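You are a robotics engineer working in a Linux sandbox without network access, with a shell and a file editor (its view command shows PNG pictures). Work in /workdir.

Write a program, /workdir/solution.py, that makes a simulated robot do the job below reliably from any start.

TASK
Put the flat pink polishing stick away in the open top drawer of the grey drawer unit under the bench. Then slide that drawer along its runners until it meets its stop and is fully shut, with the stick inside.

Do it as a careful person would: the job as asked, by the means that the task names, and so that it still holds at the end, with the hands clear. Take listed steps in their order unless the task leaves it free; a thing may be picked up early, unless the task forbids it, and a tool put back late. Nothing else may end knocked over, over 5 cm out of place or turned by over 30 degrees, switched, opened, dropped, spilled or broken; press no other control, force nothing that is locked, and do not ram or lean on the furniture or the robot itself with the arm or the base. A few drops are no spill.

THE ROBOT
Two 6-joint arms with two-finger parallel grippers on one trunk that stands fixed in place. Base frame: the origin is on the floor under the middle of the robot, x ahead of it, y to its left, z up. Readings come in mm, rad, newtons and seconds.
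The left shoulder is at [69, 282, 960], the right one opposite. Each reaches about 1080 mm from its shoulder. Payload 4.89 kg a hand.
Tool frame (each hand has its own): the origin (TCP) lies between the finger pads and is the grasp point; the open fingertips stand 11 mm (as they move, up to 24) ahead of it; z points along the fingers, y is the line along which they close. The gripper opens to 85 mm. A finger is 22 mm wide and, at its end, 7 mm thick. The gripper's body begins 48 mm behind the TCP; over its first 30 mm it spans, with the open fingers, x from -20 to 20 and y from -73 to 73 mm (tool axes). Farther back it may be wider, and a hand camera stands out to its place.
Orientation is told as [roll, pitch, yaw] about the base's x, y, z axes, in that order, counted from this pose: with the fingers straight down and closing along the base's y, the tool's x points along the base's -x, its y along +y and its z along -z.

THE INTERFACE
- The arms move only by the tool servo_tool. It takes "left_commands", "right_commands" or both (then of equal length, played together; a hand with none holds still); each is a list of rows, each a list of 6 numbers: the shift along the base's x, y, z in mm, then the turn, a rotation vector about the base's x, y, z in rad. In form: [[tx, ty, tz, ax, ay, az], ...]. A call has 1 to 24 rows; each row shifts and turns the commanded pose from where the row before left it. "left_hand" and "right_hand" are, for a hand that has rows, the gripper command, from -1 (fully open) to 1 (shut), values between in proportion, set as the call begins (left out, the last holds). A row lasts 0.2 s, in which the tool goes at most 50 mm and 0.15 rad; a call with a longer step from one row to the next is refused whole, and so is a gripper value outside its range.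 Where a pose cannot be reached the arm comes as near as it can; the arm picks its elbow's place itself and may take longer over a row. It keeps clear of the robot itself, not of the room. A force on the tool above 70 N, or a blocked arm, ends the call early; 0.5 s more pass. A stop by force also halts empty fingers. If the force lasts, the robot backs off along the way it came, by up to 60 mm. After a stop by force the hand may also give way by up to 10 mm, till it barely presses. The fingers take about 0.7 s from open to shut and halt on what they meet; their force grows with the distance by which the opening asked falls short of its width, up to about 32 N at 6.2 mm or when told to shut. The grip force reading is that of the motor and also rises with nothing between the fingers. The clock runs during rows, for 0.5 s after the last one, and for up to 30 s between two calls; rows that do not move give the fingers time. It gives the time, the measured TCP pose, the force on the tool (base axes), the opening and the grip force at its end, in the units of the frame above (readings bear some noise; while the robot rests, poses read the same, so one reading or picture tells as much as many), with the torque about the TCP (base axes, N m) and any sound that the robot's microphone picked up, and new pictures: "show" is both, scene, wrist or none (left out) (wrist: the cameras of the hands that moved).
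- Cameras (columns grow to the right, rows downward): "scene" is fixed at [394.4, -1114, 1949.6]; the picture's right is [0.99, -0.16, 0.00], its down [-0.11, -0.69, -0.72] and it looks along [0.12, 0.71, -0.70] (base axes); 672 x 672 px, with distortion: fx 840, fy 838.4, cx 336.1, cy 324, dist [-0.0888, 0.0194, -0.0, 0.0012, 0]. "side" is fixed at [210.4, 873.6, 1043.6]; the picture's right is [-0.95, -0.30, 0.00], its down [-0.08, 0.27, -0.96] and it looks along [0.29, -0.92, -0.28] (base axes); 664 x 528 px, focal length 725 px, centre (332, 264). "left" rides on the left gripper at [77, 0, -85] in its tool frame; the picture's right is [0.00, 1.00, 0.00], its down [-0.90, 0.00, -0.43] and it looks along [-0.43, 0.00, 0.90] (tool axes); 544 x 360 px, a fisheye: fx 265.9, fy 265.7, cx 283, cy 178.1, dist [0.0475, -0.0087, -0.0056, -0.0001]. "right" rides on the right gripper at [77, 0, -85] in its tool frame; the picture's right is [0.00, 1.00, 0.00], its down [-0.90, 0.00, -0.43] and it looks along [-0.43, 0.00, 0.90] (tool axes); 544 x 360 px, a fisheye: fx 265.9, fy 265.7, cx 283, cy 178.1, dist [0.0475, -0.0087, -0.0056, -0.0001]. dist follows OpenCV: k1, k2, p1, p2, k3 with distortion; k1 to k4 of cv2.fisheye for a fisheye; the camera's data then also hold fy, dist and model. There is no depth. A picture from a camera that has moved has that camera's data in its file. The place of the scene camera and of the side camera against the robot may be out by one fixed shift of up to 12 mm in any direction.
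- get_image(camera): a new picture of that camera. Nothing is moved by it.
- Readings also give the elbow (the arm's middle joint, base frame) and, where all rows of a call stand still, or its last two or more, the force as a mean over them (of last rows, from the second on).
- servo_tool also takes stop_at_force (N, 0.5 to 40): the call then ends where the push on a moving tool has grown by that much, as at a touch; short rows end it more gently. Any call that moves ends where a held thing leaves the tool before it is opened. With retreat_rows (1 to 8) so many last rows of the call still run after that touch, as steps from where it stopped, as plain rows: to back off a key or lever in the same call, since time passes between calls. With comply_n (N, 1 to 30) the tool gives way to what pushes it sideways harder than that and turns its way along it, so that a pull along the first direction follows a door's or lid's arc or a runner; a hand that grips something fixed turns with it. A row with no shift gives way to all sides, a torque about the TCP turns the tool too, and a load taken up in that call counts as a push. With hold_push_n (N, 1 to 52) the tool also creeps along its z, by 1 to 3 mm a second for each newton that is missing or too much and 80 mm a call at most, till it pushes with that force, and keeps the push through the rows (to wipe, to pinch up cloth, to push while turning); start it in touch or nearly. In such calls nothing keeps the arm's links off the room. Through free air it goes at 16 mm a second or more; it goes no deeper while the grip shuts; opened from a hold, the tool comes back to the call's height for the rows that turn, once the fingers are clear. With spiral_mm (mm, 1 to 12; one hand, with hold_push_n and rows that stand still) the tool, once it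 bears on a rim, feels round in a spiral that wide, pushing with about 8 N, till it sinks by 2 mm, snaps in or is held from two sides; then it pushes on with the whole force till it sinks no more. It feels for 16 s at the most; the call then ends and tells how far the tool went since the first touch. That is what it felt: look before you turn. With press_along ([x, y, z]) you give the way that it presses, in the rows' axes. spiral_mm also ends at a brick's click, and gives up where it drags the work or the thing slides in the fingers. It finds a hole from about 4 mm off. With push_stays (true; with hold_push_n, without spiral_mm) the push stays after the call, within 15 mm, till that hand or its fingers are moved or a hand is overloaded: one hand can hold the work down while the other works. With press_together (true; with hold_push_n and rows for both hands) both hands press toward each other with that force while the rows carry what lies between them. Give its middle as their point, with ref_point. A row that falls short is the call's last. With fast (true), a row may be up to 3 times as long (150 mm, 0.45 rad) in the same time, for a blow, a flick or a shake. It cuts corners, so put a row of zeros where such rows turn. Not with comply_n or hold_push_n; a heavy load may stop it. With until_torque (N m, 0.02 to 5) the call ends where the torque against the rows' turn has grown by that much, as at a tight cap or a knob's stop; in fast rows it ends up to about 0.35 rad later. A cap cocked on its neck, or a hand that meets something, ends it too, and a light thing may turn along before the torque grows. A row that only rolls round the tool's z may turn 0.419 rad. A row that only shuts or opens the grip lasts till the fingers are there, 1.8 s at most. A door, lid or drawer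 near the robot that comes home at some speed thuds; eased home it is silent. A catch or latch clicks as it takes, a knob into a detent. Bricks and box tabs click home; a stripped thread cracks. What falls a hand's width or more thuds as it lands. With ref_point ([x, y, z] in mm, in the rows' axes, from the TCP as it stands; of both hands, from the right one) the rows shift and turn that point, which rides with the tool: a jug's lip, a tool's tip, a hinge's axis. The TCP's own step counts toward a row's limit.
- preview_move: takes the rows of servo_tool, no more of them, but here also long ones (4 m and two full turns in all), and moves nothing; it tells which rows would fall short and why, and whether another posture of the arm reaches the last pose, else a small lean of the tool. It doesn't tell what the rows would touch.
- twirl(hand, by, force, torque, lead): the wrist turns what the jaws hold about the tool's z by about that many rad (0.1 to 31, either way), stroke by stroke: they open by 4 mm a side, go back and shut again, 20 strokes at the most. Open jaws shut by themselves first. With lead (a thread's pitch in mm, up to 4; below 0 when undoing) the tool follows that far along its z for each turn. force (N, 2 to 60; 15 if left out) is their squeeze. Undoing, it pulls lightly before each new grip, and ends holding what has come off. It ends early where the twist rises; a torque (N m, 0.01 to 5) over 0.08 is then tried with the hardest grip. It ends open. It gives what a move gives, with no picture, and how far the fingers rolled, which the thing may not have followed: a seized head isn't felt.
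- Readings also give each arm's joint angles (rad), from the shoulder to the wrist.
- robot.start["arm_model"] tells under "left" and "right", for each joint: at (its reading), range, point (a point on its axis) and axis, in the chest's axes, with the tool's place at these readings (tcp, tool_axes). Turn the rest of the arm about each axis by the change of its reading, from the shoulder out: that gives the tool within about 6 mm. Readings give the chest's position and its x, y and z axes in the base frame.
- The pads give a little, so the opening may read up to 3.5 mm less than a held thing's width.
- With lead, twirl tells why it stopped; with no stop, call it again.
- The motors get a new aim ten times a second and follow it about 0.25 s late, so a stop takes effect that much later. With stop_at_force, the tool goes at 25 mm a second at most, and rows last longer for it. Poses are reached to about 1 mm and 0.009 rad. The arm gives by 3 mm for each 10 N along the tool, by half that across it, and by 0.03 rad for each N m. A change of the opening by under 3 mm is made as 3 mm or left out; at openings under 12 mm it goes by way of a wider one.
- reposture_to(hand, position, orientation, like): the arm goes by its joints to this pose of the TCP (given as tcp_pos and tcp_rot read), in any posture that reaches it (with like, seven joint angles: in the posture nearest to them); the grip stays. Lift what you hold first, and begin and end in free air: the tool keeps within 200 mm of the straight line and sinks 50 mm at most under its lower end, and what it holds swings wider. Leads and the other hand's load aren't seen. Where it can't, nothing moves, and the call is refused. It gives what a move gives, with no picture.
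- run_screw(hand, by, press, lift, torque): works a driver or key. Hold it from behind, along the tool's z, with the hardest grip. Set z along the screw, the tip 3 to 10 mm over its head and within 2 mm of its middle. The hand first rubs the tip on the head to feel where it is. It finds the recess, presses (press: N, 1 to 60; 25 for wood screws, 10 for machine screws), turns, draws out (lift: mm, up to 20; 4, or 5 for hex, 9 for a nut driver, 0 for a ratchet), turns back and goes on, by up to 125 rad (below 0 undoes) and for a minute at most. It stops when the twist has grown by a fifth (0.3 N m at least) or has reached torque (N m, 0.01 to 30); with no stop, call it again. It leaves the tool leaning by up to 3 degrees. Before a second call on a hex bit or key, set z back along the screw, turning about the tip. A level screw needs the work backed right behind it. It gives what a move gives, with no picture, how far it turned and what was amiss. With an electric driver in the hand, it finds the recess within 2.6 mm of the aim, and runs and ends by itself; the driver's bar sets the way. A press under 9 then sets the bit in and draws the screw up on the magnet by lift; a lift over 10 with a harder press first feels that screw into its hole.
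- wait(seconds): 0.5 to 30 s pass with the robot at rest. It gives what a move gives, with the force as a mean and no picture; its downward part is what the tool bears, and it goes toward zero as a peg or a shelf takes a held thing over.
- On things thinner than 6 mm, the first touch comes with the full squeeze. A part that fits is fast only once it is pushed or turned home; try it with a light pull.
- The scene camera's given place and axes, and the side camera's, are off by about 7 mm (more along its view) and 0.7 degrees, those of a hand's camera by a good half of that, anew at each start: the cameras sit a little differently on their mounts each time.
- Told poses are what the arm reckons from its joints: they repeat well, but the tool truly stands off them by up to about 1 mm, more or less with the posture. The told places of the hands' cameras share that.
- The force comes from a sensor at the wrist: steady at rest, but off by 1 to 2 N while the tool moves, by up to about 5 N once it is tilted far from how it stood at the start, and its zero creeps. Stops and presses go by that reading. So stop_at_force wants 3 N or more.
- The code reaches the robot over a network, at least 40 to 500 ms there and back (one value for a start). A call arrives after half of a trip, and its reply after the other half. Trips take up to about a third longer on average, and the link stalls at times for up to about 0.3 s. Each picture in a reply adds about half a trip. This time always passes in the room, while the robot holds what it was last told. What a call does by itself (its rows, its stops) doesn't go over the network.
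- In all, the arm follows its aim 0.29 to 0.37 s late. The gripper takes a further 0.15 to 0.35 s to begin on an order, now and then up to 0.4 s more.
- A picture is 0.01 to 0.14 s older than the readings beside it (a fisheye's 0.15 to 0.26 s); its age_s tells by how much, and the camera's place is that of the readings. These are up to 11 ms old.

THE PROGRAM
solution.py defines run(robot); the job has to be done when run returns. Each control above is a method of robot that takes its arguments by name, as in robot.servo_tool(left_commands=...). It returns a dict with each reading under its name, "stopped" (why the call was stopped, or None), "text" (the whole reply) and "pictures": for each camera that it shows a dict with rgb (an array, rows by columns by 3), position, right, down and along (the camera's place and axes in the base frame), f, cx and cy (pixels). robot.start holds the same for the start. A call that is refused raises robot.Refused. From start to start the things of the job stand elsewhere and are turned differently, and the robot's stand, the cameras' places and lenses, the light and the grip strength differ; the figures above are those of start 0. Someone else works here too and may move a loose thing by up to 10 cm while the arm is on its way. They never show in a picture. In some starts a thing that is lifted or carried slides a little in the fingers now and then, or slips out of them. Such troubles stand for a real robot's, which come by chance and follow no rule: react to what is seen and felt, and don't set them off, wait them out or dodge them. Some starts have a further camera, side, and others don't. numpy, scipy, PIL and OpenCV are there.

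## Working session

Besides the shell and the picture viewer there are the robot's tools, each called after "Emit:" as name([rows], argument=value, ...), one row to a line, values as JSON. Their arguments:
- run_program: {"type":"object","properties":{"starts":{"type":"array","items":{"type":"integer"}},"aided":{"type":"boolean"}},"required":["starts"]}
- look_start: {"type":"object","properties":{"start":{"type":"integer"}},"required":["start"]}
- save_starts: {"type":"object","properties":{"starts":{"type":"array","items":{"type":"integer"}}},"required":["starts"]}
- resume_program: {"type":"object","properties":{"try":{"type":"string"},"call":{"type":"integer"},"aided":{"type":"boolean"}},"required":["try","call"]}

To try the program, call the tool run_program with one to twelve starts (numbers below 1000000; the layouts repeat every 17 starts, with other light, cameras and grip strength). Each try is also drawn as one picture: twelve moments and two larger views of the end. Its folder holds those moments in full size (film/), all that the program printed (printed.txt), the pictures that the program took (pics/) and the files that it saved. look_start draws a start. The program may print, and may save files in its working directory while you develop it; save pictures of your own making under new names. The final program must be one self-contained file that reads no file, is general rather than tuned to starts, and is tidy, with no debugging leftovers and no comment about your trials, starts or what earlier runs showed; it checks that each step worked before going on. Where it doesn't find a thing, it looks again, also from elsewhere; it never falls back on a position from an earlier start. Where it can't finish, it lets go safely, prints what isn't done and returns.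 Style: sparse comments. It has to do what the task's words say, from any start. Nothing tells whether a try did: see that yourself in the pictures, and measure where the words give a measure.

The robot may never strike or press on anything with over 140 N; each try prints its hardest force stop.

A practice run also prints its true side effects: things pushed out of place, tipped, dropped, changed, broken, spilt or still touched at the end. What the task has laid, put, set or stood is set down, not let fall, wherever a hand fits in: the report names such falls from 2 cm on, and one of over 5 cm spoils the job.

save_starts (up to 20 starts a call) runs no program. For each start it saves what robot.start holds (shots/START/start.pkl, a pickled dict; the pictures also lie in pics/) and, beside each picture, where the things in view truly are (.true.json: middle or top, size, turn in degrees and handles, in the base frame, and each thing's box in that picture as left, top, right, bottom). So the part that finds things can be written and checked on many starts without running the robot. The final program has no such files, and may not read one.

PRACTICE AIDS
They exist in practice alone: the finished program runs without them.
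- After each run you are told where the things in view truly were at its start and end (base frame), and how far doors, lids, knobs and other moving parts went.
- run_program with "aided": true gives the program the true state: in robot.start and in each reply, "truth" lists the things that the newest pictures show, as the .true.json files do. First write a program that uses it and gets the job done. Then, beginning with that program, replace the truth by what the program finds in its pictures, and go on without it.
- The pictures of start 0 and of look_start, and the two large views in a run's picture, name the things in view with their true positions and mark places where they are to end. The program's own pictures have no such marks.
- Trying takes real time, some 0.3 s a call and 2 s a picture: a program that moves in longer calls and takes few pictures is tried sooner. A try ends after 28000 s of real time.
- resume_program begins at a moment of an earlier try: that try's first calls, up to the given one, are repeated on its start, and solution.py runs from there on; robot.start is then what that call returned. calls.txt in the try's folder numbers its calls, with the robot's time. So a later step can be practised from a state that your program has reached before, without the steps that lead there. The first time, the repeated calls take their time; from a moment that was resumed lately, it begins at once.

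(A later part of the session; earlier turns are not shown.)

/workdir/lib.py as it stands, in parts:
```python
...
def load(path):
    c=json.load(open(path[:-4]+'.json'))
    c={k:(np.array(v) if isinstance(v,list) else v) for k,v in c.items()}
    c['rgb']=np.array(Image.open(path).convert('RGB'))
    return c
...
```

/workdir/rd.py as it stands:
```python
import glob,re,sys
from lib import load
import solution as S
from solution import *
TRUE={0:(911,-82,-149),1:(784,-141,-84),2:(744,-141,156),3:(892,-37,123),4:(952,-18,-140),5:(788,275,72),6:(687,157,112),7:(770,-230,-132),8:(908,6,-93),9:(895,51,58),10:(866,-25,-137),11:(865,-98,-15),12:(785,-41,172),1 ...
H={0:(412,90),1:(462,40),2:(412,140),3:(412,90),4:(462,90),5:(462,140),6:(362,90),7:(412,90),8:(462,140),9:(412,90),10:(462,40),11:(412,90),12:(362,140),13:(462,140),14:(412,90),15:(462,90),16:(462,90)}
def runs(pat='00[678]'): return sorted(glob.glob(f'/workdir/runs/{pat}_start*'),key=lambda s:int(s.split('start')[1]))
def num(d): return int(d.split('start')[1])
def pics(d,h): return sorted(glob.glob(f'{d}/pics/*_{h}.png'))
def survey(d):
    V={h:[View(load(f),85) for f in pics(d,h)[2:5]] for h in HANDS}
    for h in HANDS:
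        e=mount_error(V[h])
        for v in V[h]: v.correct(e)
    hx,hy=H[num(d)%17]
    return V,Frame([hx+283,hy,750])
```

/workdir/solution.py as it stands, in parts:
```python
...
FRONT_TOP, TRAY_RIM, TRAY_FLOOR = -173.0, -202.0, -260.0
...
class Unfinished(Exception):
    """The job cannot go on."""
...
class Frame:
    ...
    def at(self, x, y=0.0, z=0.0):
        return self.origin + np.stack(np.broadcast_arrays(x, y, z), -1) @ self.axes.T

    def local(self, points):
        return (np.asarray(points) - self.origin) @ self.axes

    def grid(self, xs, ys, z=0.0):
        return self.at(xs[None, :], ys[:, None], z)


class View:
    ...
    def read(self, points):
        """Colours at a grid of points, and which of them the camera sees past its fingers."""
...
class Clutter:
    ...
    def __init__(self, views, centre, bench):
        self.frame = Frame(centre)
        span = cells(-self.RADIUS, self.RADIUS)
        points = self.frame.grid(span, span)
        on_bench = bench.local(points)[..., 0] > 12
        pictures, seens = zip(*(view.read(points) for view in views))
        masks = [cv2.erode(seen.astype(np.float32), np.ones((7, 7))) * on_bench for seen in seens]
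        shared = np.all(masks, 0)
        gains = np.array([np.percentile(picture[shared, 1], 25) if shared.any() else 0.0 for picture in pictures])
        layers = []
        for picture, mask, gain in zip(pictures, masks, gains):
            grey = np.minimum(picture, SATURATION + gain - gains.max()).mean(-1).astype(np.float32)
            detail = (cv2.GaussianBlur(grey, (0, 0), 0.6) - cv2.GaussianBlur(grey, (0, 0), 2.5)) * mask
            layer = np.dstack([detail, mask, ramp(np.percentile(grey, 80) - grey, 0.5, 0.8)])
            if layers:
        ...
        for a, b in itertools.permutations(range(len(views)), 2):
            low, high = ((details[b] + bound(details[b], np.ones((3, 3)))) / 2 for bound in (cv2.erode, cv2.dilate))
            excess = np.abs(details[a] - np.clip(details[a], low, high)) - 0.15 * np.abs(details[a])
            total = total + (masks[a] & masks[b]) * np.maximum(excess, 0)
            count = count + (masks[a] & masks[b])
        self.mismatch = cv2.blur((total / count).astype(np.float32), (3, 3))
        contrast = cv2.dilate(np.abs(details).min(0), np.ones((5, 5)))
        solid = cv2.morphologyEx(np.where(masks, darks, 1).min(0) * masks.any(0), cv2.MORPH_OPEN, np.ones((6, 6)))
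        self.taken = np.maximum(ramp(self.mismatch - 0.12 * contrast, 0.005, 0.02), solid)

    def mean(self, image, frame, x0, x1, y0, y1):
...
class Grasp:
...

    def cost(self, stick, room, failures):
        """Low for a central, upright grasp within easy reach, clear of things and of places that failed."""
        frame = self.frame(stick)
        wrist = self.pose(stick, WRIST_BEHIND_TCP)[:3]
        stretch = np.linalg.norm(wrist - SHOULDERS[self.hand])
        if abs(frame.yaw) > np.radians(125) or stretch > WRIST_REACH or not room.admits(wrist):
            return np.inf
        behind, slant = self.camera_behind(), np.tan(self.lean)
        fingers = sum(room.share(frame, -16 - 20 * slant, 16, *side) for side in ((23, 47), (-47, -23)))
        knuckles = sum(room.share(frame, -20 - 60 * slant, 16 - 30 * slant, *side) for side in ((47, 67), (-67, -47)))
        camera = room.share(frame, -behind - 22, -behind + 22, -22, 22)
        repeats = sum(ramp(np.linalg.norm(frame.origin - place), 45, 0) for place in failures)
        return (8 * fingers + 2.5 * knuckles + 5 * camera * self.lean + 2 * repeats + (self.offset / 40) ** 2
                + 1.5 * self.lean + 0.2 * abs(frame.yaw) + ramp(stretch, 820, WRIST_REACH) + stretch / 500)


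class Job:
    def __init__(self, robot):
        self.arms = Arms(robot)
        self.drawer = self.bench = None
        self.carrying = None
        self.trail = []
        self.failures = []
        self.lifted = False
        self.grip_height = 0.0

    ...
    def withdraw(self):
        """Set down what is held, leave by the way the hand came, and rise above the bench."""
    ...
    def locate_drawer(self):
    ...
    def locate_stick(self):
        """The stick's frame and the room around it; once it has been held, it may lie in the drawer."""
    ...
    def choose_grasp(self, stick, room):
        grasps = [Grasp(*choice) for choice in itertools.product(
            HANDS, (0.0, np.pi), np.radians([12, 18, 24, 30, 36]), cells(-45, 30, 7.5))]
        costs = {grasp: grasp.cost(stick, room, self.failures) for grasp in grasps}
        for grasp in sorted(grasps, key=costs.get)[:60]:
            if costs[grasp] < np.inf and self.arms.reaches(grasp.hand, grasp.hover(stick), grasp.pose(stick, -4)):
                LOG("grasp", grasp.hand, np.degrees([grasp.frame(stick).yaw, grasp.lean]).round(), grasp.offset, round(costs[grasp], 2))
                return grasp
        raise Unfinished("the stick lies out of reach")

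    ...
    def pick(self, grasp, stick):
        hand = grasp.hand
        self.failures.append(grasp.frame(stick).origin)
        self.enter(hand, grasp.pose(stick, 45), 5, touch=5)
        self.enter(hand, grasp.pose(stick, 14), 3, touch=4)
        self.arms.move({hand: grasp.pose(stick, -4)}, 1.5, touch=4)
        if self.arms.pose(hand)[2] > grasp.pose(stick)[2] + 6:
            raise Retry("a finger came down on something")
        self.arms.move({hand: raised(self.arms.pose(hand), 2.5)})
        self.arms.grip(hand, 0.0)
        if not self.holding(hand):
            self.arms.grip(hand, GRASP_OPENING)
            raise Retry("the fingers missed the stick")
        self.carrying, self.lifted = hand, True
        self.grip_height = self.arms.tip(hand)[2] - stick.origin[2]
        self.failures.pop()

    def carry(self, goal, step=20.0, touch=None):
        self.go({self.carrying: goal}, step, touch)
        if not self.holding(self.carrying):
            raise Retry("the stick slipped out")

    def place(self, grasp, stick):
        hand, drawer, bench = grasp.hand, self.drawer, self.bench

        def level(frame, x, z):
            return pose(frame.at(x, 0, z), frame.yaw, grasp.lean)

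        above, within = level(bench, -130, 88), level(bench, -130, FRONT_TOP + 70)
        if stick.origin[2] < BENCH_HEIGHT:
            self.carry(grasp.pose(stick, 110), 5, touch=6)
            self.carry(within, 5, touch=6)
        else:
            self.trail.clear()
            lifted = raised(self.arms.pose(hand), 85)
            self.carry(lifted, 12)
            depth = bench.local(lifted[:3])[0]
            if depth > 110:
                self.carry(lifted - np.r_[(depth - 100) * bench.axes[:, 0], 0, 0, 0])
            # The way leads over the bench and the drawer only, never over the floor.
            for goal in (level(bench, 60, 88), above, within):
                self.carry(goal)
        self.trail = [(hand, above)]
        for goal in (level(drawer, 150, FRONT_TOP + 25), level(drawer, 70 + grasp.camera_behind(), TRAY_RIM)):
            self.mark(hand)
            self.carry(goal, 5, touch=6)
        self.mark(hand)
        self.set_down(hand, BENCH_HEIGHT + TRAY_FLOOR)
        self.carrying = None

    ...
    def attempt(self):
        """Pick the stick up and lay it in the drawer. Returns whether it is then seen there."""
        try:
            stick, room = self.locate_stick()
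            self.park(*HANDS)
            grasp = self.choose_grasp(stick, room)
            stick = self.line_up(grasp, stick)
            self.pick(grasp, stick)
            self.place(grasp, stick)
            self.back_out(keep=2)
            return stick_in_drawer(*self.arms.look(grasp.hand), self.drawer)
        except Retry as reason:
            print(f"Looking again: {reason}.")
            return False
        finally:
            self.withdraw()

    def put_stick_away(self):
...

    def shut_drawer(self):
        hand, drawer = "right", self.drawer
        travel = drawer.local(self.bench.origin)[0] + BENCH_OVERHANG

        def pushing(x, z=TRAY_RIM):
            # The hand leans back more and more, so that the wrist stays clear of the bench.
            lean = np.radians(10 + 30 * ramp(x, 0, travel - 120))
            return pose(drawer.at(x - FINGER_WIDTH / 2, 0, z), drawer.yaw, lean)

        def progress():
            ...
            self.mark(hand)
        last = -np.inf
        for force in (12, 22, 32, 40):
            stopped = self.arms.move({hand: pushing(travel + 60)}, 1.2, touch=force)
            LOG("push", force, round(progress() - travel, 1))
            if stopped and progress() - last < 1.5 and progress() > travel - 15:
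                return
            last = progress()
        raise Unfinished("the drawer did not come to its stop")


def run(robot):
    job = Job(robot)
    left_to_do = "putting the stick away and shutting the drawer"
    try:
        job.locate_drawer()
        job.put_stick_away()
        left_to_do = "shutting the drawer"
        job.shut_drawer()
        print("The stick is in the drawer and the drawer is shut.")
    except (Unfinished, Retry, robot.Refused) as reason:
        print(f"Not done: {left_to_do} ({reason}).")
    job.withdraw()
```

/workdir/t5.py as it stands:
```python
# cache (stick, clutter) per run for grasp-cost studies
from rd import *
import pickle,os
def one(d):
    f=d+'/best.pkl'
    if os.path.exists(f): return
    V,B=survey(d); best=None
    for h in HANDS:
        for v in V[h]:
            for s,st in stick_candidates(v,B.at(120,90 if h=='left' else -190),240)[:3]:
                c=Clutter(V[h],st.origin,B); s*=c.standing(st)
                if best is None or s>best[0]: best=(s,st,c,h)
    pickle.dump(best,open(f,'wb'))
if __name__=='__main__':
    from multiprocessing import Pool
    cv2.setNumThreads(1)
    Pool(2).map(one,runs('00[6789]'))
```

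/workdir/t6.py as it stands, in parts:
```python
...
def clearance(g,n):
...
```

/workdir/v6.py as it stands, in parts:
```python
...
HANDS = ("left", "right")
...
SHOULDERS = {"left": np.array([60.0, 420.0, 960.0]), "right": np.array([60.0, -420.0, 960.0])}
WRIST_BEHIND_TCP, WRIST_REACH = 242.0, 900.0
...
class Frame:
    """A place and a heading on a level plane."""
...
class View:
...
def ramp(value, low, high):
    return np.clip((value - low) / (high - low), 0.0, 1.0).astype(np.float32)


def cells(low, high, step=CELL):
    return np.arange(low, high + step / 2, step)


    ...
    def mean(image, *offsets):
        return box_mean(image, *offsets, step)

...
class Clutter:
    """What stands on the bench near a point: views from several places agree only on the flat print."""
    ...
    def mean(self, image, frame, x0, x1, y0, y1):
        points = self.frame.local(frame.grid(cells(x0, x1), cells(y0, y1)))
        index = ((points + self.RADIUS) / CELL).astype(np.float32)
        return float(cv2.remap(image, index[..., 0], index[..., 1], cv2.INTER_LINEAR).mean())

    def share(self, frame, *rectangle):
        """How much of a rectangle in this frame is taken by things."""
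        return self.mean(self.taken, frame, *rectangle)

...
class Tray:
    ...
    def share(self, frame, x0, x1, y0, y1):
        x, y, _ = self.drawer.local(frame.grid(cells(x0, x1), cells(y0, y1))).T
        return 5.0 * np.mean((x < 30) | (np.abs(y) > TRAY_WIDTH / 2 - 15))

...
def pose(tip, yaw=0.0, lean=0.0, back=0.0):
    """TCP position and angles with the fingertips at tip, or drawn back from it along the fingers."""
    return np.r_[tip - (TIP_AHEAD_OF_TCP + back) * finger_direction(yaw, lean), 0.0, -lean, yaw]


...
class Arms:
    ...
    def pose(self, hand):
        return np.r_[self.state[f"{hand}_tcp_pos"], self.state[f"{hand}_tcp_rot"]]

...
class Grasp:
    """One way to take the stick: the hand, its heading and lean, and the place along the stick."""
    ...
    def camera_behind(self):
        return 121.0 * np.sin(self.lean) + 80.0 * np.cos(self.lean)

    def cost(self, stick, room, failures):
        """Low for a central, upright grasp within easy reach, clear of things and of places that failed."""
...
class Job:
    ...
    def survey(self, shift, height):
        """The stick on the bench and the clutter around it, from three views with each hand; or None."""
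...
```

View /workdir/pics/t.png

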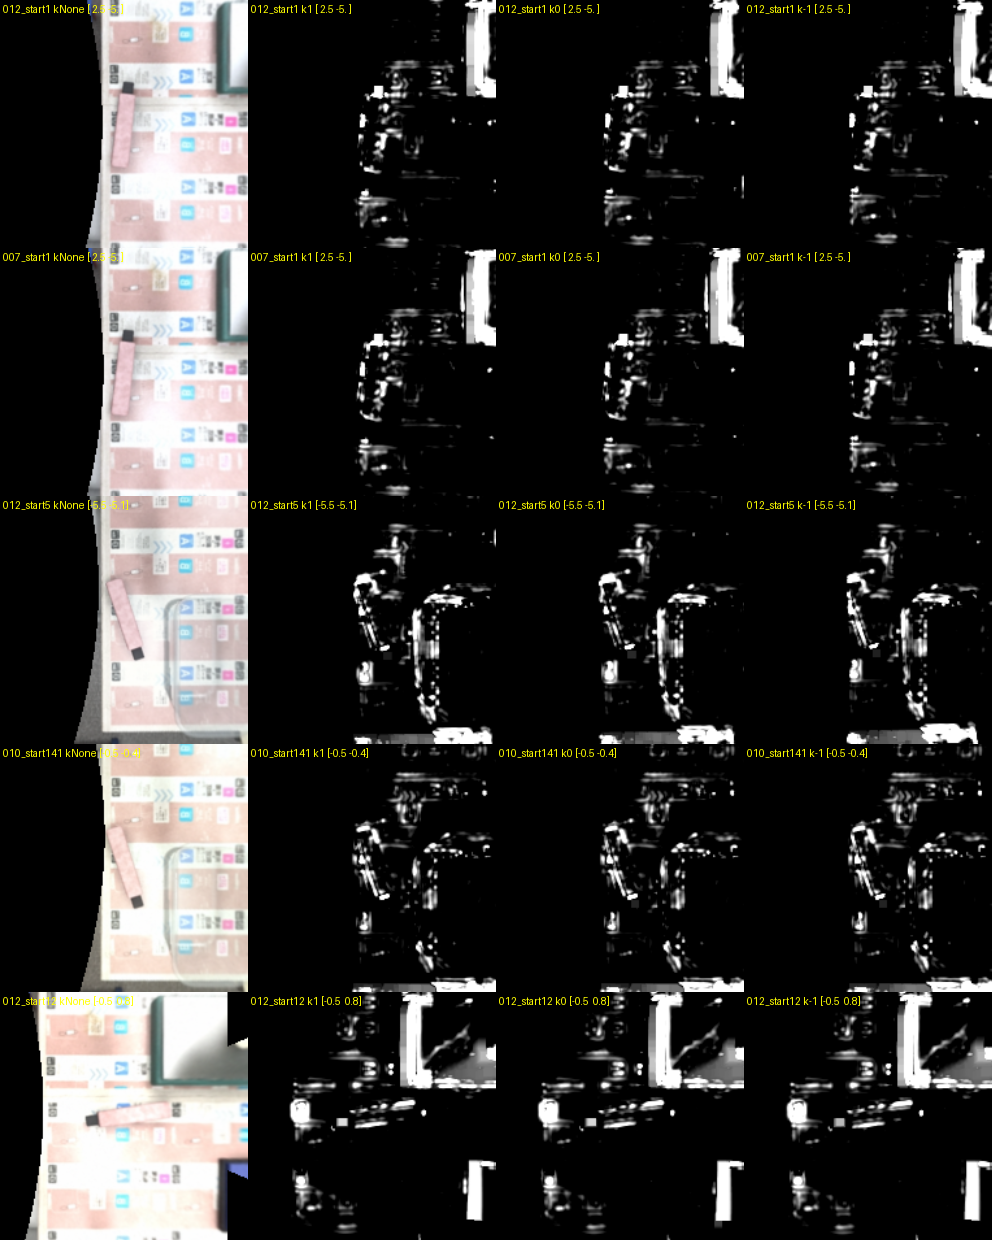

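```bash
cd /workdir && rm -f runs/*/best.pkl && sed -i "s/runs('00\[6789\]')/[d for d in runs('0[01][0-9]') if d.split('\/')[-1][:3] in ('006','007','008','009','010','012')]/" t5.py && time python t5.py && cat > t11.py <<'EOF'
from rd import *
from t6 import clearance
import pickle,os,glob
def cost2(self,stick,clutter,a=8,b=2.5,inner=23,edge=47,p=1,sub=0):
    frame=self.frame(stick); wrist=self.pose(stick,WRIST_BEHIND_TCP)[:3]; stretch=np.linalg.norm(wrist-SHOULDERS[self.hand])
    if abs(frame.yaw)>np.radians(125) or stretch>WRIST_REACH: return np.inf
    behind=self.camera_behind(); t=np.tan(self.lean)
    fingers=sum(max(clutter.share(frame,-16-20*t,16,*s)-sub,0)**p for s in ((inner,edge),(-edge,-inner)))
    kn=sum(clutter.share(frame,-20-60*t,16-30*t,*s) for s in ((edge,67),(-67,-edge)))
    camera=clutter.share(frame,-behind-22,-behind+22,-22,22)
    return a*fingers+b*kn+5*camera*self.lean+(self.offset/40)**2+1.5*self.lean+0.2*abs(frame.yaw)+ramp(stretch,820,WRIST_REACH)+stretch/500
G=[Grasp(*c) for c in itertools.product(HANDS,(0.,np.pi),np.radians([12,18,24,30,36]),cells(-45,30,7.5))]
def one(f):
    d=os.path.dirname(f); s,st,c,h=pickle.load(open(f,'rb')); n=num(d); o=[]
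    for kw in (dict(),dict(inner=31,a=6),dict(inner=31,a=6,p=2,b=3),dict(inner=31,a=7,sub=.15,b=4)):
        g=min(G,key=lambda g:cost2(g,st,c,**kw)); k,cl=clearance(g,n); o.append(f"l{np.degrees(g.lean):.0f} o{g.offset:5.1f} {k[0]}{cl:4}")
    return n%17,f"{n:3} L{n%17:<2} "+' | '.join(o)
if __name__=='__main__':
    from multiprocessing import Pool
    for _,l in sorted(Pool(2).map(one,glob.glob('runs/*/best.pkl'))): print(l)
EOF
python t11.py
```

```text
  0 L0  l12 o-22.5 p  17 | l12 o-22.5 p  17 | l12 o-30.0 p  21 | l12 o-30.0 p  21
  0 L0  l24 o-15.0 p  10 | l12 o-30.0 p  21 | l12 o-30.0 p  21 | l12 o-37.5 p  25
102 L0  l12 o-22.5 p  17 | l12 o-22.5 p  17 | l12 o-30.0 p  21 | l12 o-30.0 p  21
  1 L1  l12 o 15.0 p  91 | l12 o 15.0 p  91 | l12 o  7.5 p  94 | l12 o  7.5 p  94
  1 L1  l12 o 15.0 p  91 | l12 o 15.0 p  91 | l12 o 15.0 p  91 | l12 o 15.0 p  91
103 L1  l12 o 15.0 p  91 | l12 o 15.0 p  91 | l12 o -7.5 p 100 | l12 o  0.0 p  97
  2 L2  l12 o 30.0 p 131 | l12 o 30.0 p 131 | l12 o 15.0 p 118 | l12 o 15.0 p 118
  2 L2  l12 o 30.0 p 131 | l12 o 30.0 p 131 | l12 o 15.0 p 118 | l12 o 15.0 p 118
104 L2  l12 o  0.0 p 104 | l12 o  7.5 p 111 | l12 o  7.5 p 111 | l12 o  7.5 p 111
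121 L2  l12 o 15.0 p 118 | l12 o 15.0 p 118 | l12 o 15.0 p 118 | l12 o 15.0 p 118
  3 L3  l24 o-30.0 p  38 | l24 o-30.0 p  38 | l36 o 30.0 p  69 | l18 o-22.5 p  39
105 L3  l24 o-30.0 p  38 | l24 o-30.0 p  38 | l18 o-22.5 p  39 | l18 o-22.5 p  39
  4 L4  l36 o  7.5 p  56 | l36 o  7.5 p  56 | l36 o  7.5 p  56 | l36 o  7.5 p  56
  4 L4  l36 o  7.5 p  56 | l36 o  7.5 p  56 | l36 o  7.5 p  56 | l36 o  7.5 p  56
106 L4  l36 o  7.5 p  56 | l36 o  7.5 p  56 | l36 o  7.5 p  56 | l36 o  7.5 p  56
  5 L5  l12 o  7.5 b -14 | l12 o  7.5 b -14 | l12 o  0.0 b -11 | l12 o  0.0 b -11
  5 L5  l12 o  7.5 b -14 | l12 o  7.5 b -14 | l12 o  0.0 b -11 | l12 o  0.0 b -11
107 L5  l12 o  7.5 b -14 | l12 o  0.0 b -11 | l12 o  0.0 b -11 | l12 o  0.0 b -11
124 L5  l12 o  0.0 b -11 | l12 o  0.0 b -11 | l12 o  0.0 b -11 | l12 o  0.0 b -11
141 L5  l12 o  7.5 b -14 | l12 o  7.5 b -14 | l12 o  0.0 b -11 | l12 o  0.0 b -11
  6 L6  l12 o -7.5 b  -5 | l12 o -7.5 b  -5 | l12 o  0.0 b  -5 | l12 o  0.0 b  -5
  6 L6  l12 o -7.5 b  -5 | l12 o -7.5 b  -5 | l12 o  0.0 b  -5 | l12 o  0.0 b  -5
108 L6  l12 o  7.5 b  -6 | l12 o  7.5 b  -6 | l12 o  7.5 b  -6 | l12 o 22.5 b  -1
  7 L7  l12 o 15.0 p  75 | l12 o 15.0 p  75 | l12 o  0.0 p  65 | l12 o  0.0 p  65
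  7 L7  l12 o 15.0 p  75 | l12 o 15.0 p  75 | l12 o  0.0 p  65 | l12 o  0.0 p  65
109 L7  l12 o 15.0 p  75 | l12 o 15.0 p  75 | l12 o  7.5 p  70 | l12 o  0.0 p  65
  8 L8  l30 o 15.0 p  46 | l30 o 15.0 p  46 | l30 o 15.0 p  46 | l36 o 15.0 p  41
110 L8  l24 o  7.5 p  57 | l24 o  7.5 p  57 | l24 o  7.5 p  57 | l24 o  7.5 p  57
  9 L9  l18 o  7.5 p  41 | l18 o  7.5 p  41 | l18 o  7.5 p  41 | l24 o 15.0 p  39
  9 L9  l36 o -7.5 p  54 | l36 o -7.5 p  54 | l36 o -7.5 p  54 | l36 o -7.5 p  54
111 L9  l36 o  0.0 p  50 | l36 o  0.0 p  50 | l36 o -7.5 p  54 | l36 o -7.5 p  54
 10 L10 l18 o  0.0 p 120 | l18 o  0.0 p 120 | l18 o  0.0 p 120 | l18 o  0.0 p 120
112 L10 l12 o  7.5 p 118 | l12 o  7.5 p 118 | l18 o  0.0 p 120 | l18 o  0.0 p 120
 11 L11 l12 o  0.0 p   7 | l12 o  0.0 p   7 | l12 o  0.0 p   7 | l12 o  0.0 p   7
113 L11 l12 o -7.5 p  14 | l12 o -7.5 p  14 | l12 o -7.5 p  14 | l12 o -7.5 p  14
 12 L12 l12 o-15.0 p  19 | l12 o-15.0 p  19 | l24 o 22.5 p  54 | l24 o 22.5 p  54
 12 L12 l12 o-22.5 p  12 | l12 o-22.5 p  12 | l30 o 15.0 p  47 | l24 o 22.5 p  54
114 L12 l12 o-15.0 p  19 | l12 o -7.5 p  26 | l12 o -7.5 p  26 | l12 o-15.0 p  19
 13 L13 l18 o -7.5 b 132 | l18 o -7.5 b 132 | l18 o  0.0 b 125 | l18 o  0.0 b 125
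115 L13 l18 o -7.5 b 132 | l18 o -7.5 b 132 | l18 o  0.0 b 125 | l18 o  7.5 b 118
 14 L14 l12 o-15.0 p  57 | l12 o-15.0 p  57 | l12 o  0.0 p  43 | l12 o  0.0 p  43
116 L14 l12 o  0.0 p  43 | l12 o  0.0 p  43 | l12 o  0.0 p  43 | l12 o  0.0 p  43
 15 L15 l12 o 22.5 p 109 | l12 o  7.5 p  96 | l12 o  7.5 p  96 | l12 o  7.5 p  96
117 L15 l18 o -7.5 p  82 | l18 o -7.5 p  82 | l18 o -7.5 p  82 | l18 o -7.5 p  82
 16 L16 l12 o-37.5 p  -1 | l12 o-37.5 p  -1 | l12 o-37.5 p  -1 | l12 o-37.5 p  -1
 16 L16 l12 o-45.0 p   5 | l12 o-45.0 p   5 | l12 o-45.0 p   5 | l12 o-45.0 p   5
 33 L16 l12 o-45.0 p   5 | l12 o-45.0 p   5 | l12 o-37.5 p  -1 | l12 o-37.5 p  -1
 50 L16 l12 o-37.5 p  -1 | l12 o-37.5 p  -1 | l12 o-37.5 p  -1 | l12 o-37.5 p  -1
101 L16 l12 o-45.0 p   5 | l12 o-45.0 p   5 | l12 o-37.5 p  -1 | l12 o-37.5 p  -1
118 L16 l12 o-45.0 p   5 | l12 o-45.0 p   5 | l12 o-37.5 p  -1 | l12 o-37.5 p  -1
135 L16 l12 o-45.0 p   5 | l12 o-45.0 p   5 | l12 o-37.5 p  -1 | l12 o-37.5 p  -1
real	3m37.087s
user	6m34.754s
sys	0m1.209s
```

```bash
cd /workdir && cmp solution.py v6.py; cat > t12.py <<'EOF'
from rd import *
import re
E=[]
for d in runs('0[01][0-9]'):
    try: l=open(d+'/log.txt').readline()
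    except: continue
    m=re.match(r'drawer \[(.*?)\] (\S+) (\S+)',l)
    if not m: continue
    o=np.array(m.group(1).split(),float); hx,hy=H[num(d)%17]
    E.append((o[0]-hx-35,o[0]+float(m.group(3))-hx-288))
    if '012' in d and num(d) in (1,5): 
        print(d,E[-1])
        V,_=survey(d); t=TRUE[num(d)%17]; st=Frame([t[0],t[1],750],np.radians(t[2])); h='right' if num(d)==1 else 'left'
        G=[Grasp(*c) for c in itertools.product(HANDS,(0.,np.pi),np.radians([12,18,24,30,36]),cells(-45,30,7.5))]
        for extra in (0,6,12):
            c=Clutter(V[h],st.origin,Frame([o[0]+float(m.group(3))+extra,hy,750])); g=min(G,key=lambda g:g.cost(st,c,[])); print(extra,g.offset,round(g.cost(st,c,[]),2))
E=np.array(E); print('face err',E[:,0].min(),E[:,0].mean(),E[:,0].max(),'edge err',E[:,1].min(),E[:,1].mean(),E[:,1].max())
EOF
python t12.py
```

```text
Traceback (most recent call last):
  File "/workdir/t12.py", line 17, in <module>
    E=np.array(E); print('face err',E[:,0].min(),E[:,0].mean(),E[:,0].max(),'edge err',E[:,1].min(),E[:,1].mean(),E[:,1].max())
                                    ~^^^^^
IndexError: too many indices for array: array is 1-dimensional, but 2 were indexed
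```

```bash
cd /workdir && sed -i "s/l=open(d+'\/log.txt').readline()/l=[x for x in open(d+'\/log.txt') if x.startswith('drawer')][0]/" t12.py && python t12.py
```

```text
/workdir/runs/012_start1 (np.float64(0.14999999999997726), np.float64(-18.850000000000023))
0 -45.0 5.26
6 15.0 3.26
12 15.0 3.22
/workdir/runs/012_start5 (np.float64(-0.44999999999998863), np.float64(-21.450000000000045))
0 7.5 5.38
6 0.0 4.19
12 0.0 2.33
face err -5.75 2.3213124460655696 10.649999999999977 edge err -21.450000000000045 -6.7770482096721345 5.25
```

```bash
cd /workdir && python - <<'EOF'
s=open('solution.py').read()
def rep(a,b):
    global s
    assert s.count(a)==1,a
    s=s.replace(a,b)
rep('''        on_bench = bench.local(points)[..., 0] > 12
''','''        depth = bench.local(points)[..., 0]
''')
rep('''np.ones((7, 7))) * on_bench for seen in seens]''','''np.ones((7, 7))) * (depth > 12) for seen in seens]''')
rep('''0.005, 0.02), solid)
''','''0.005, 0.02), solid) * (depth > 30)
''')
rep('''            self.carry(grasp.pose(stick, 110), 5, touch=6)
            self.carry(within, 5, touch=6)
''','''            self.carry(pose(drawer.at(150, 0, FRONT_TOP + 25), grasp.frame(stick).yaw, grasp.lean), 5, touch=6)
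            self.carry(within, 5, touch=6)
''')
rep('''        try:
            stick, room = self.locate_stick()
''','''        try:
            self.locate_drawer()
            stick, room = self.locate_stick()
''')
rep('''    def shut_drawer(self):
''','''    def push_drawer(self):
''')
rep('''        raise Unfinished("the drawer did not come to its stop")
''','''        raise Unfinished("the drawer did not come to its stop")

    def shut_drawer(self):
        for _ in range(3):
            try:
                return self.push_drawer()
            except Retry as reason:
                print(f"Looking again: {reason}.")
                self.withdraw()
                self.locate_drawer()
        raise Unfinished("the hand did not get to the drawer's front")
''')
rep('''        job.locate_drawer()
        job.put_stick_away()
''','''        job.put_stick_away()
''')
open('solution.py','w').write(s)
t=open('t11.py').read()
t=t.replace("(dict(),dict(inner=31,a=6),dict(inner=31,a=6,p=2,b=3),dict(inner=31,a=7,sub=.15,b=4))","(dict(),dict(inner=27,a=10,sub=.1,b=4),dict(inner=27,a=12,sub=.15,b=5),dict(inner=27,a=12,p=2,b=5))")
t=t.replace("n=num(d); o=[]","n=num(d); o=[]; sp=cells(-190,190); c.taken=c.taken*(c.frame.grid(sp,sp)[...,0]>H[n%17][0]+281+30)")
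open('t11.py','w').write(t)
EOF
python t11.py | awk '$2~/L(0|1|2|3|5|6|9|11|12|16)$/'
```

```text
  0 L0  l12 o-22.5 p  17 | l12 o-30.0 p  21 | l12 o-37.5 p  25 | l12 o-37.5 p  25
  0 L0  l24 o-15.0 p  10 | l12 o-37.5 p  25 | l12 o-37.5 p  25 | l12 o-37.5 p  25
102 L0  l12 o-22.5 p  17 | l12 o-30.0 p  21 | l12 o-37.5 p  25 | l12 o-37.5 p  25
  1 L1  l12 o 15.0 p  91 | l12 o 15.0 p  91 | l12 o 15.0 p  91 | l12 o 15.0 p  91
  1 L1  l12 o 15.0 p  91 | l12 o 15.0 p  91 | l12 o 15.0 p  91 | l12 o 15.0 p  91
103 L1  l12 o 15.0 p  91 | l12 o 15.0 p  91 | l12 o  0.0 p  97 | l12 o -7.5 p 100
  2 L2  l12 o 30.0 p 131 | l12 o 15.0 p 118 | l30 o 22.5 p 127 | l18 o 30.0 p 133
  2 L2  l12 o 30.0 p 131 | l30 o 22.5 p 127 | l30 o 22.5 p 127 | l18 o 30.0 p 133
104 L2  l12 o  0.0 p 104 | l12 o  7.5 p 111 | l12 o 15.0 p 118 | l12 o 15.0 p 118
121 L2  l12 o 30.0 p 131 | l12 o 22.5 p 125 | l18 o 22.5 p 127 | l12 o 30.0 p 131
  3 L3  l24 o-30.0 p  38 | l18 o-22.5 p  39 | l18 o-22.5 p  39 | l36 o 30.0 p  69
105 L3  l24 o-30.0 p  38 | l18 o-22.5 p  39 | l18 o-22.5 p  39 | l18 o-22.5 p  39
  5 L5  l12 o  7.5 b -14 | l12 o  0.0 b -11 | l12 o  0.0 b -11 | l12 o  0.0 b -11
  5 L5  l12 o  7.5 b -14 | l12 o  0.0 b -11 | l12 o -7.5 b  -9 | l12 o  0.0 b -11
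107 L5  l12 o  0.0 b -11 | l12 o  0.0 b -11 | l12 o  0.0 b -11 | l12 o  0.0 b -11
124 L5  l12 o  0.0 b -11 | l12 o  0.0 b -11 | l12 o  0.0 b -11 | l12 o  0.0 b -11
141 L5  l12 o  7.5 b -14 | l12 o  0.0 b -11 | l12 o  0.0 b -11 | l12 o  0.0 b -11
  6 L6  l12 o -7.5 b  -5 | l12 o  0.0 b  -5 | l12 o  0.0 b  -5 | l12 o -7.5 b  -5
  6 L6  l12 o -7.5 b  -5 | l12 o  0.0 b  -5 | l12 o  0.0 b  -5 | l12 o -7.5 b  -5
108 L6  l12 o  7.5 b  -6 | l12 o 22.5 b  -1 | l12 o 22.5 b  -1 | l12 o 22.5 b  -1
  9 L9  l18 o  7.5 p  41 | l30 o 22.5 p  36 | l24 o 15.0 p  39 | l18 o  7.5 p  41
  9 L9  l36 o -7.5 p  54 | l36 o -7.5 p  54 | l36 o -7.5 p  54 | l36 o -7.5 p  54
111 L9  l36 o  0.0 p  50 | l36 o -7.5 p  54 | l36 o -7.5 p  54 | l36 o -7.5 p  54
 11 L11 l12 o  0.0 p   7 | l12 o  0.0 p   7 | l12 o  0.0 p   7 | l12 o  0.0 p   7
113 L11 l12 o -7.5 p  14 | l12 o -7.5 p  14 | l12 o -7.5 p  14 | l12 o -7.5 p  14
 12 L12 l12 o 30.0 p  62 | l12 o 30.0 p  62 | l12 o 15.0 p  47 | l12 o 30.0 p  62
 12 L12 l12 o 30.0 p  62 | l12 o 30.0 p  62 | l12 o 15.0 p  47 | l12 o 30.0 p  62
114 L12 l12 o -7.5 p  26 | l12 o -7.5 p  26 | l12 o -7.5 p  26 | l12 o -7.5 p  26
 16 L16 l12 o-37.5 p  -1 | l12 o-37.5 p  -1 | l12 o-37.5 p  -1 | l12 o-37.5 p  -1
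 16 L16 l12 o-45.0 p   5 | l12 o-45.0 p   5 | l12 o-45.0 p   5 | l12 o-45.0 p   5
 33 L16 l12 o-45.0 p   5 | l12 o-37.5 p  -1 | l12 o-37.5 p  -1 | l12 o-37.5 p  -1
 50 L16 l12 o-37.5 p  -1 | l12 o-37.5 p  -1 | l12 o-37.5 p  -1 | l12 o-37.5 p  -1
101 L16 l12 o-45.0 p   5 | l12 o-37.5 p  -1 | l12 o-37.5 p  -1 | l12 o-37.5 p  -1
118 L16 l12 o-45.0 p   5 | l12 o-37.5 p  -1 | l12 o-37.5 p  -1 | l12 o-37.5 p  -1
135 L16 l12 o-45.0 p   5 | l12 o-37.5 p  -1 | l12 o-37.5 p  -1 | l12 o-37.5 p  -1
```

```bash
cd /workdir && cat > t13.py <<'EOF'
from rd import *
import pickle,os,glob
G=[Grasp(*c) for c in itertools.product(HANDS,(0.,np.pi),np.radians([12,18,24,30,36]),cells(-45,30,7.5))]
for f in sorted(glob.glob('runs/*/best.pkl')):
    n=num(os.path.dirname(f))
    if n%17 not in (5,16): continue
    s,st,c,h=pickle.load(open(f,'rb')); sp=cells(-190,190); c.taken=c.taken*(c.frame.grid(sp,sp)[...,0]>H[n%17][0]+281+30)
    base=np.array([g.cost(st,c,[]) for g in G]); off=np.array([g.offset for g in G]); out=[]
    for w,r in ((2,45),(1.5,25),(1,25),(1,15),(1,45)):
        pen=np.zeros(len(G)); seq=[]
        for k in range(8):
            o=off[np.argmin(base+pen)]; seq.append(round(o))
            if o<(-42 if n%17==16 else -3): break
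            pen+=w*ramp(abs(off-o),r,0)
        out.append(str(seq).replace(' ',''))
    print(n,n%17,' | '.join(out))
EOF
python t13.py
```

```text
5 5 [8,0,-38] | [8,0,22,-22] | [8,0,22,-22] | [8,0,15,22,-15] | [8,8,0,-38]
16 16 [-45] | [-45] | [-45] | [-45] | [-45]
101 16 [-45] | [-45] | [-45] | [-45] | [-45]
107 5 [0,-38] | [0,-22] | [0,15,-22] | [0,15,-15] | [0,8,-38]
33 16 [-45] | [-45] | [-45] | [-45] | [-45]
50 16 [-38,-38,-38,8,-45] | [-38,-38,-15,-45] | [-38,-38,-38,-15,-45] | [-38,-38,-22,-45] | [-38,-38,-38,-38,-38,8,-45]
118 16 [-45] | [-45] | [-45] | [-45] | [-45]
124 5 [0,15,-38] | [0,-22] | [0,15,-22] | [0,15,-15] | [0,8,-38]
135 16 [-45] | [-45] | [-45] | [-45] | [-45]
141 5 [8,-38] | [8,-15] | [8,0,22,-22] | [8,-8] | [8,0,15,-38]
16 16 [-38,-45] | [-38,-45] | [-38,-45] | [-38,-45] | [-38,-45]
5 5 [8,0,-38] | [8,0,-22] | [8,0,22,-22] | [8,0,15,-15] | [8,0,8,-38]
```

```bash
cd /workdir && sed -i 's/pen+=w\*ramp(abs(off-o),r,0)/pen+=w*ramp(abs(off-o),r,0)+1.5*(off==o)/' t13.py && python t13.py && python - <<'EOF'
s=open('solution.py').read()
def rep(a,b):
    global s
    assert s.count(a)==1,a
    s=s.replace(a,b)
rep('''        repeats = sum(ramp(np.linalg.norm(frame.origin - place), 45, 0) for place in failures)
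''','''        repeats = sum(ramp(abs(offset - self.offset), 45, 0) + (offset == self.offset) for offset in failed_offsets)
''')
rep('def cost(self, stick, room, failures):','def cost(self, stick, room, failed_offsets):')
rep('self.failures = []','self.failed_offsets = []')
rep('grasp.cost(stick, room, self.failures)','grasp.cost(stick, room, self.failed_offsets)')
rep('self.failures.append(grasp.frame(stick).origin)','self.failed_offsets.append(grasp.offset)')
rep('self.failures.pop()','self.failed_offsets.clear()')
open('solution.py','w').write(s)
open('v7.py','w').write(s)
f=open('/workdir/faults.txt').read()
PLAN={1:("drop",3,1.0),16:("drop",4,0.5),2:("drop",3,0.8),3:("drop",4,0.6),8:("drop",5,1.0),10:("drop",4,1.0),11:("drop",3,0.45),13:("drop",4,0.35),14:("drop",3,1.0),15:("drop",4,0.3)}
open('/workdir/solution.py','w').write(s+f%PLAN)
EOF
```

```text
5 5 [8,0,-38] | [8,0,22,-22] | [8,0,22,-22] | [8,0,15,22,-15] | [8,0,15,-38]
16 16 [-45] | [-45] | [-45] | [-45] | [-45]
101 16 [-45] | [-45] | [-45] | [-45] | [-45]
107 5 [0,-38] | [0,-22] | [0,15,-22] | [0,15,-15] | [0,8,-38]
33 16 [-45] | [-45] | [-45] | [-45] | [-45]
50 16 [-38,-30,-45] | [-38,-30,-45] | [-38,-30,-45] | [-38,-30,-45] | [-38,-30,-45]
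118 16 [-45] | [-45] | [-45] | [-45] | [-45]
124 5 [0,15,-38] | [0,-22] | [0,15,-22] | [0,15,-15] | [0,8,-38]
135 16 [-45] | [-45] | [-45] | [-45] | [-45]
141 5 [8,-38] | [8,-15] | [8,0,22,-22] | [8,-8] | [8,0,15,-38]
16 16 [-38,-45] | [-38,-45] | [-38,-45] | [-38,-45] | [-38,-45]
5 5 [8,0,-38] | [8,0,-22] | [8,0,22,-22] | [8,0,15,-15] | [8,0,15,-38]
```

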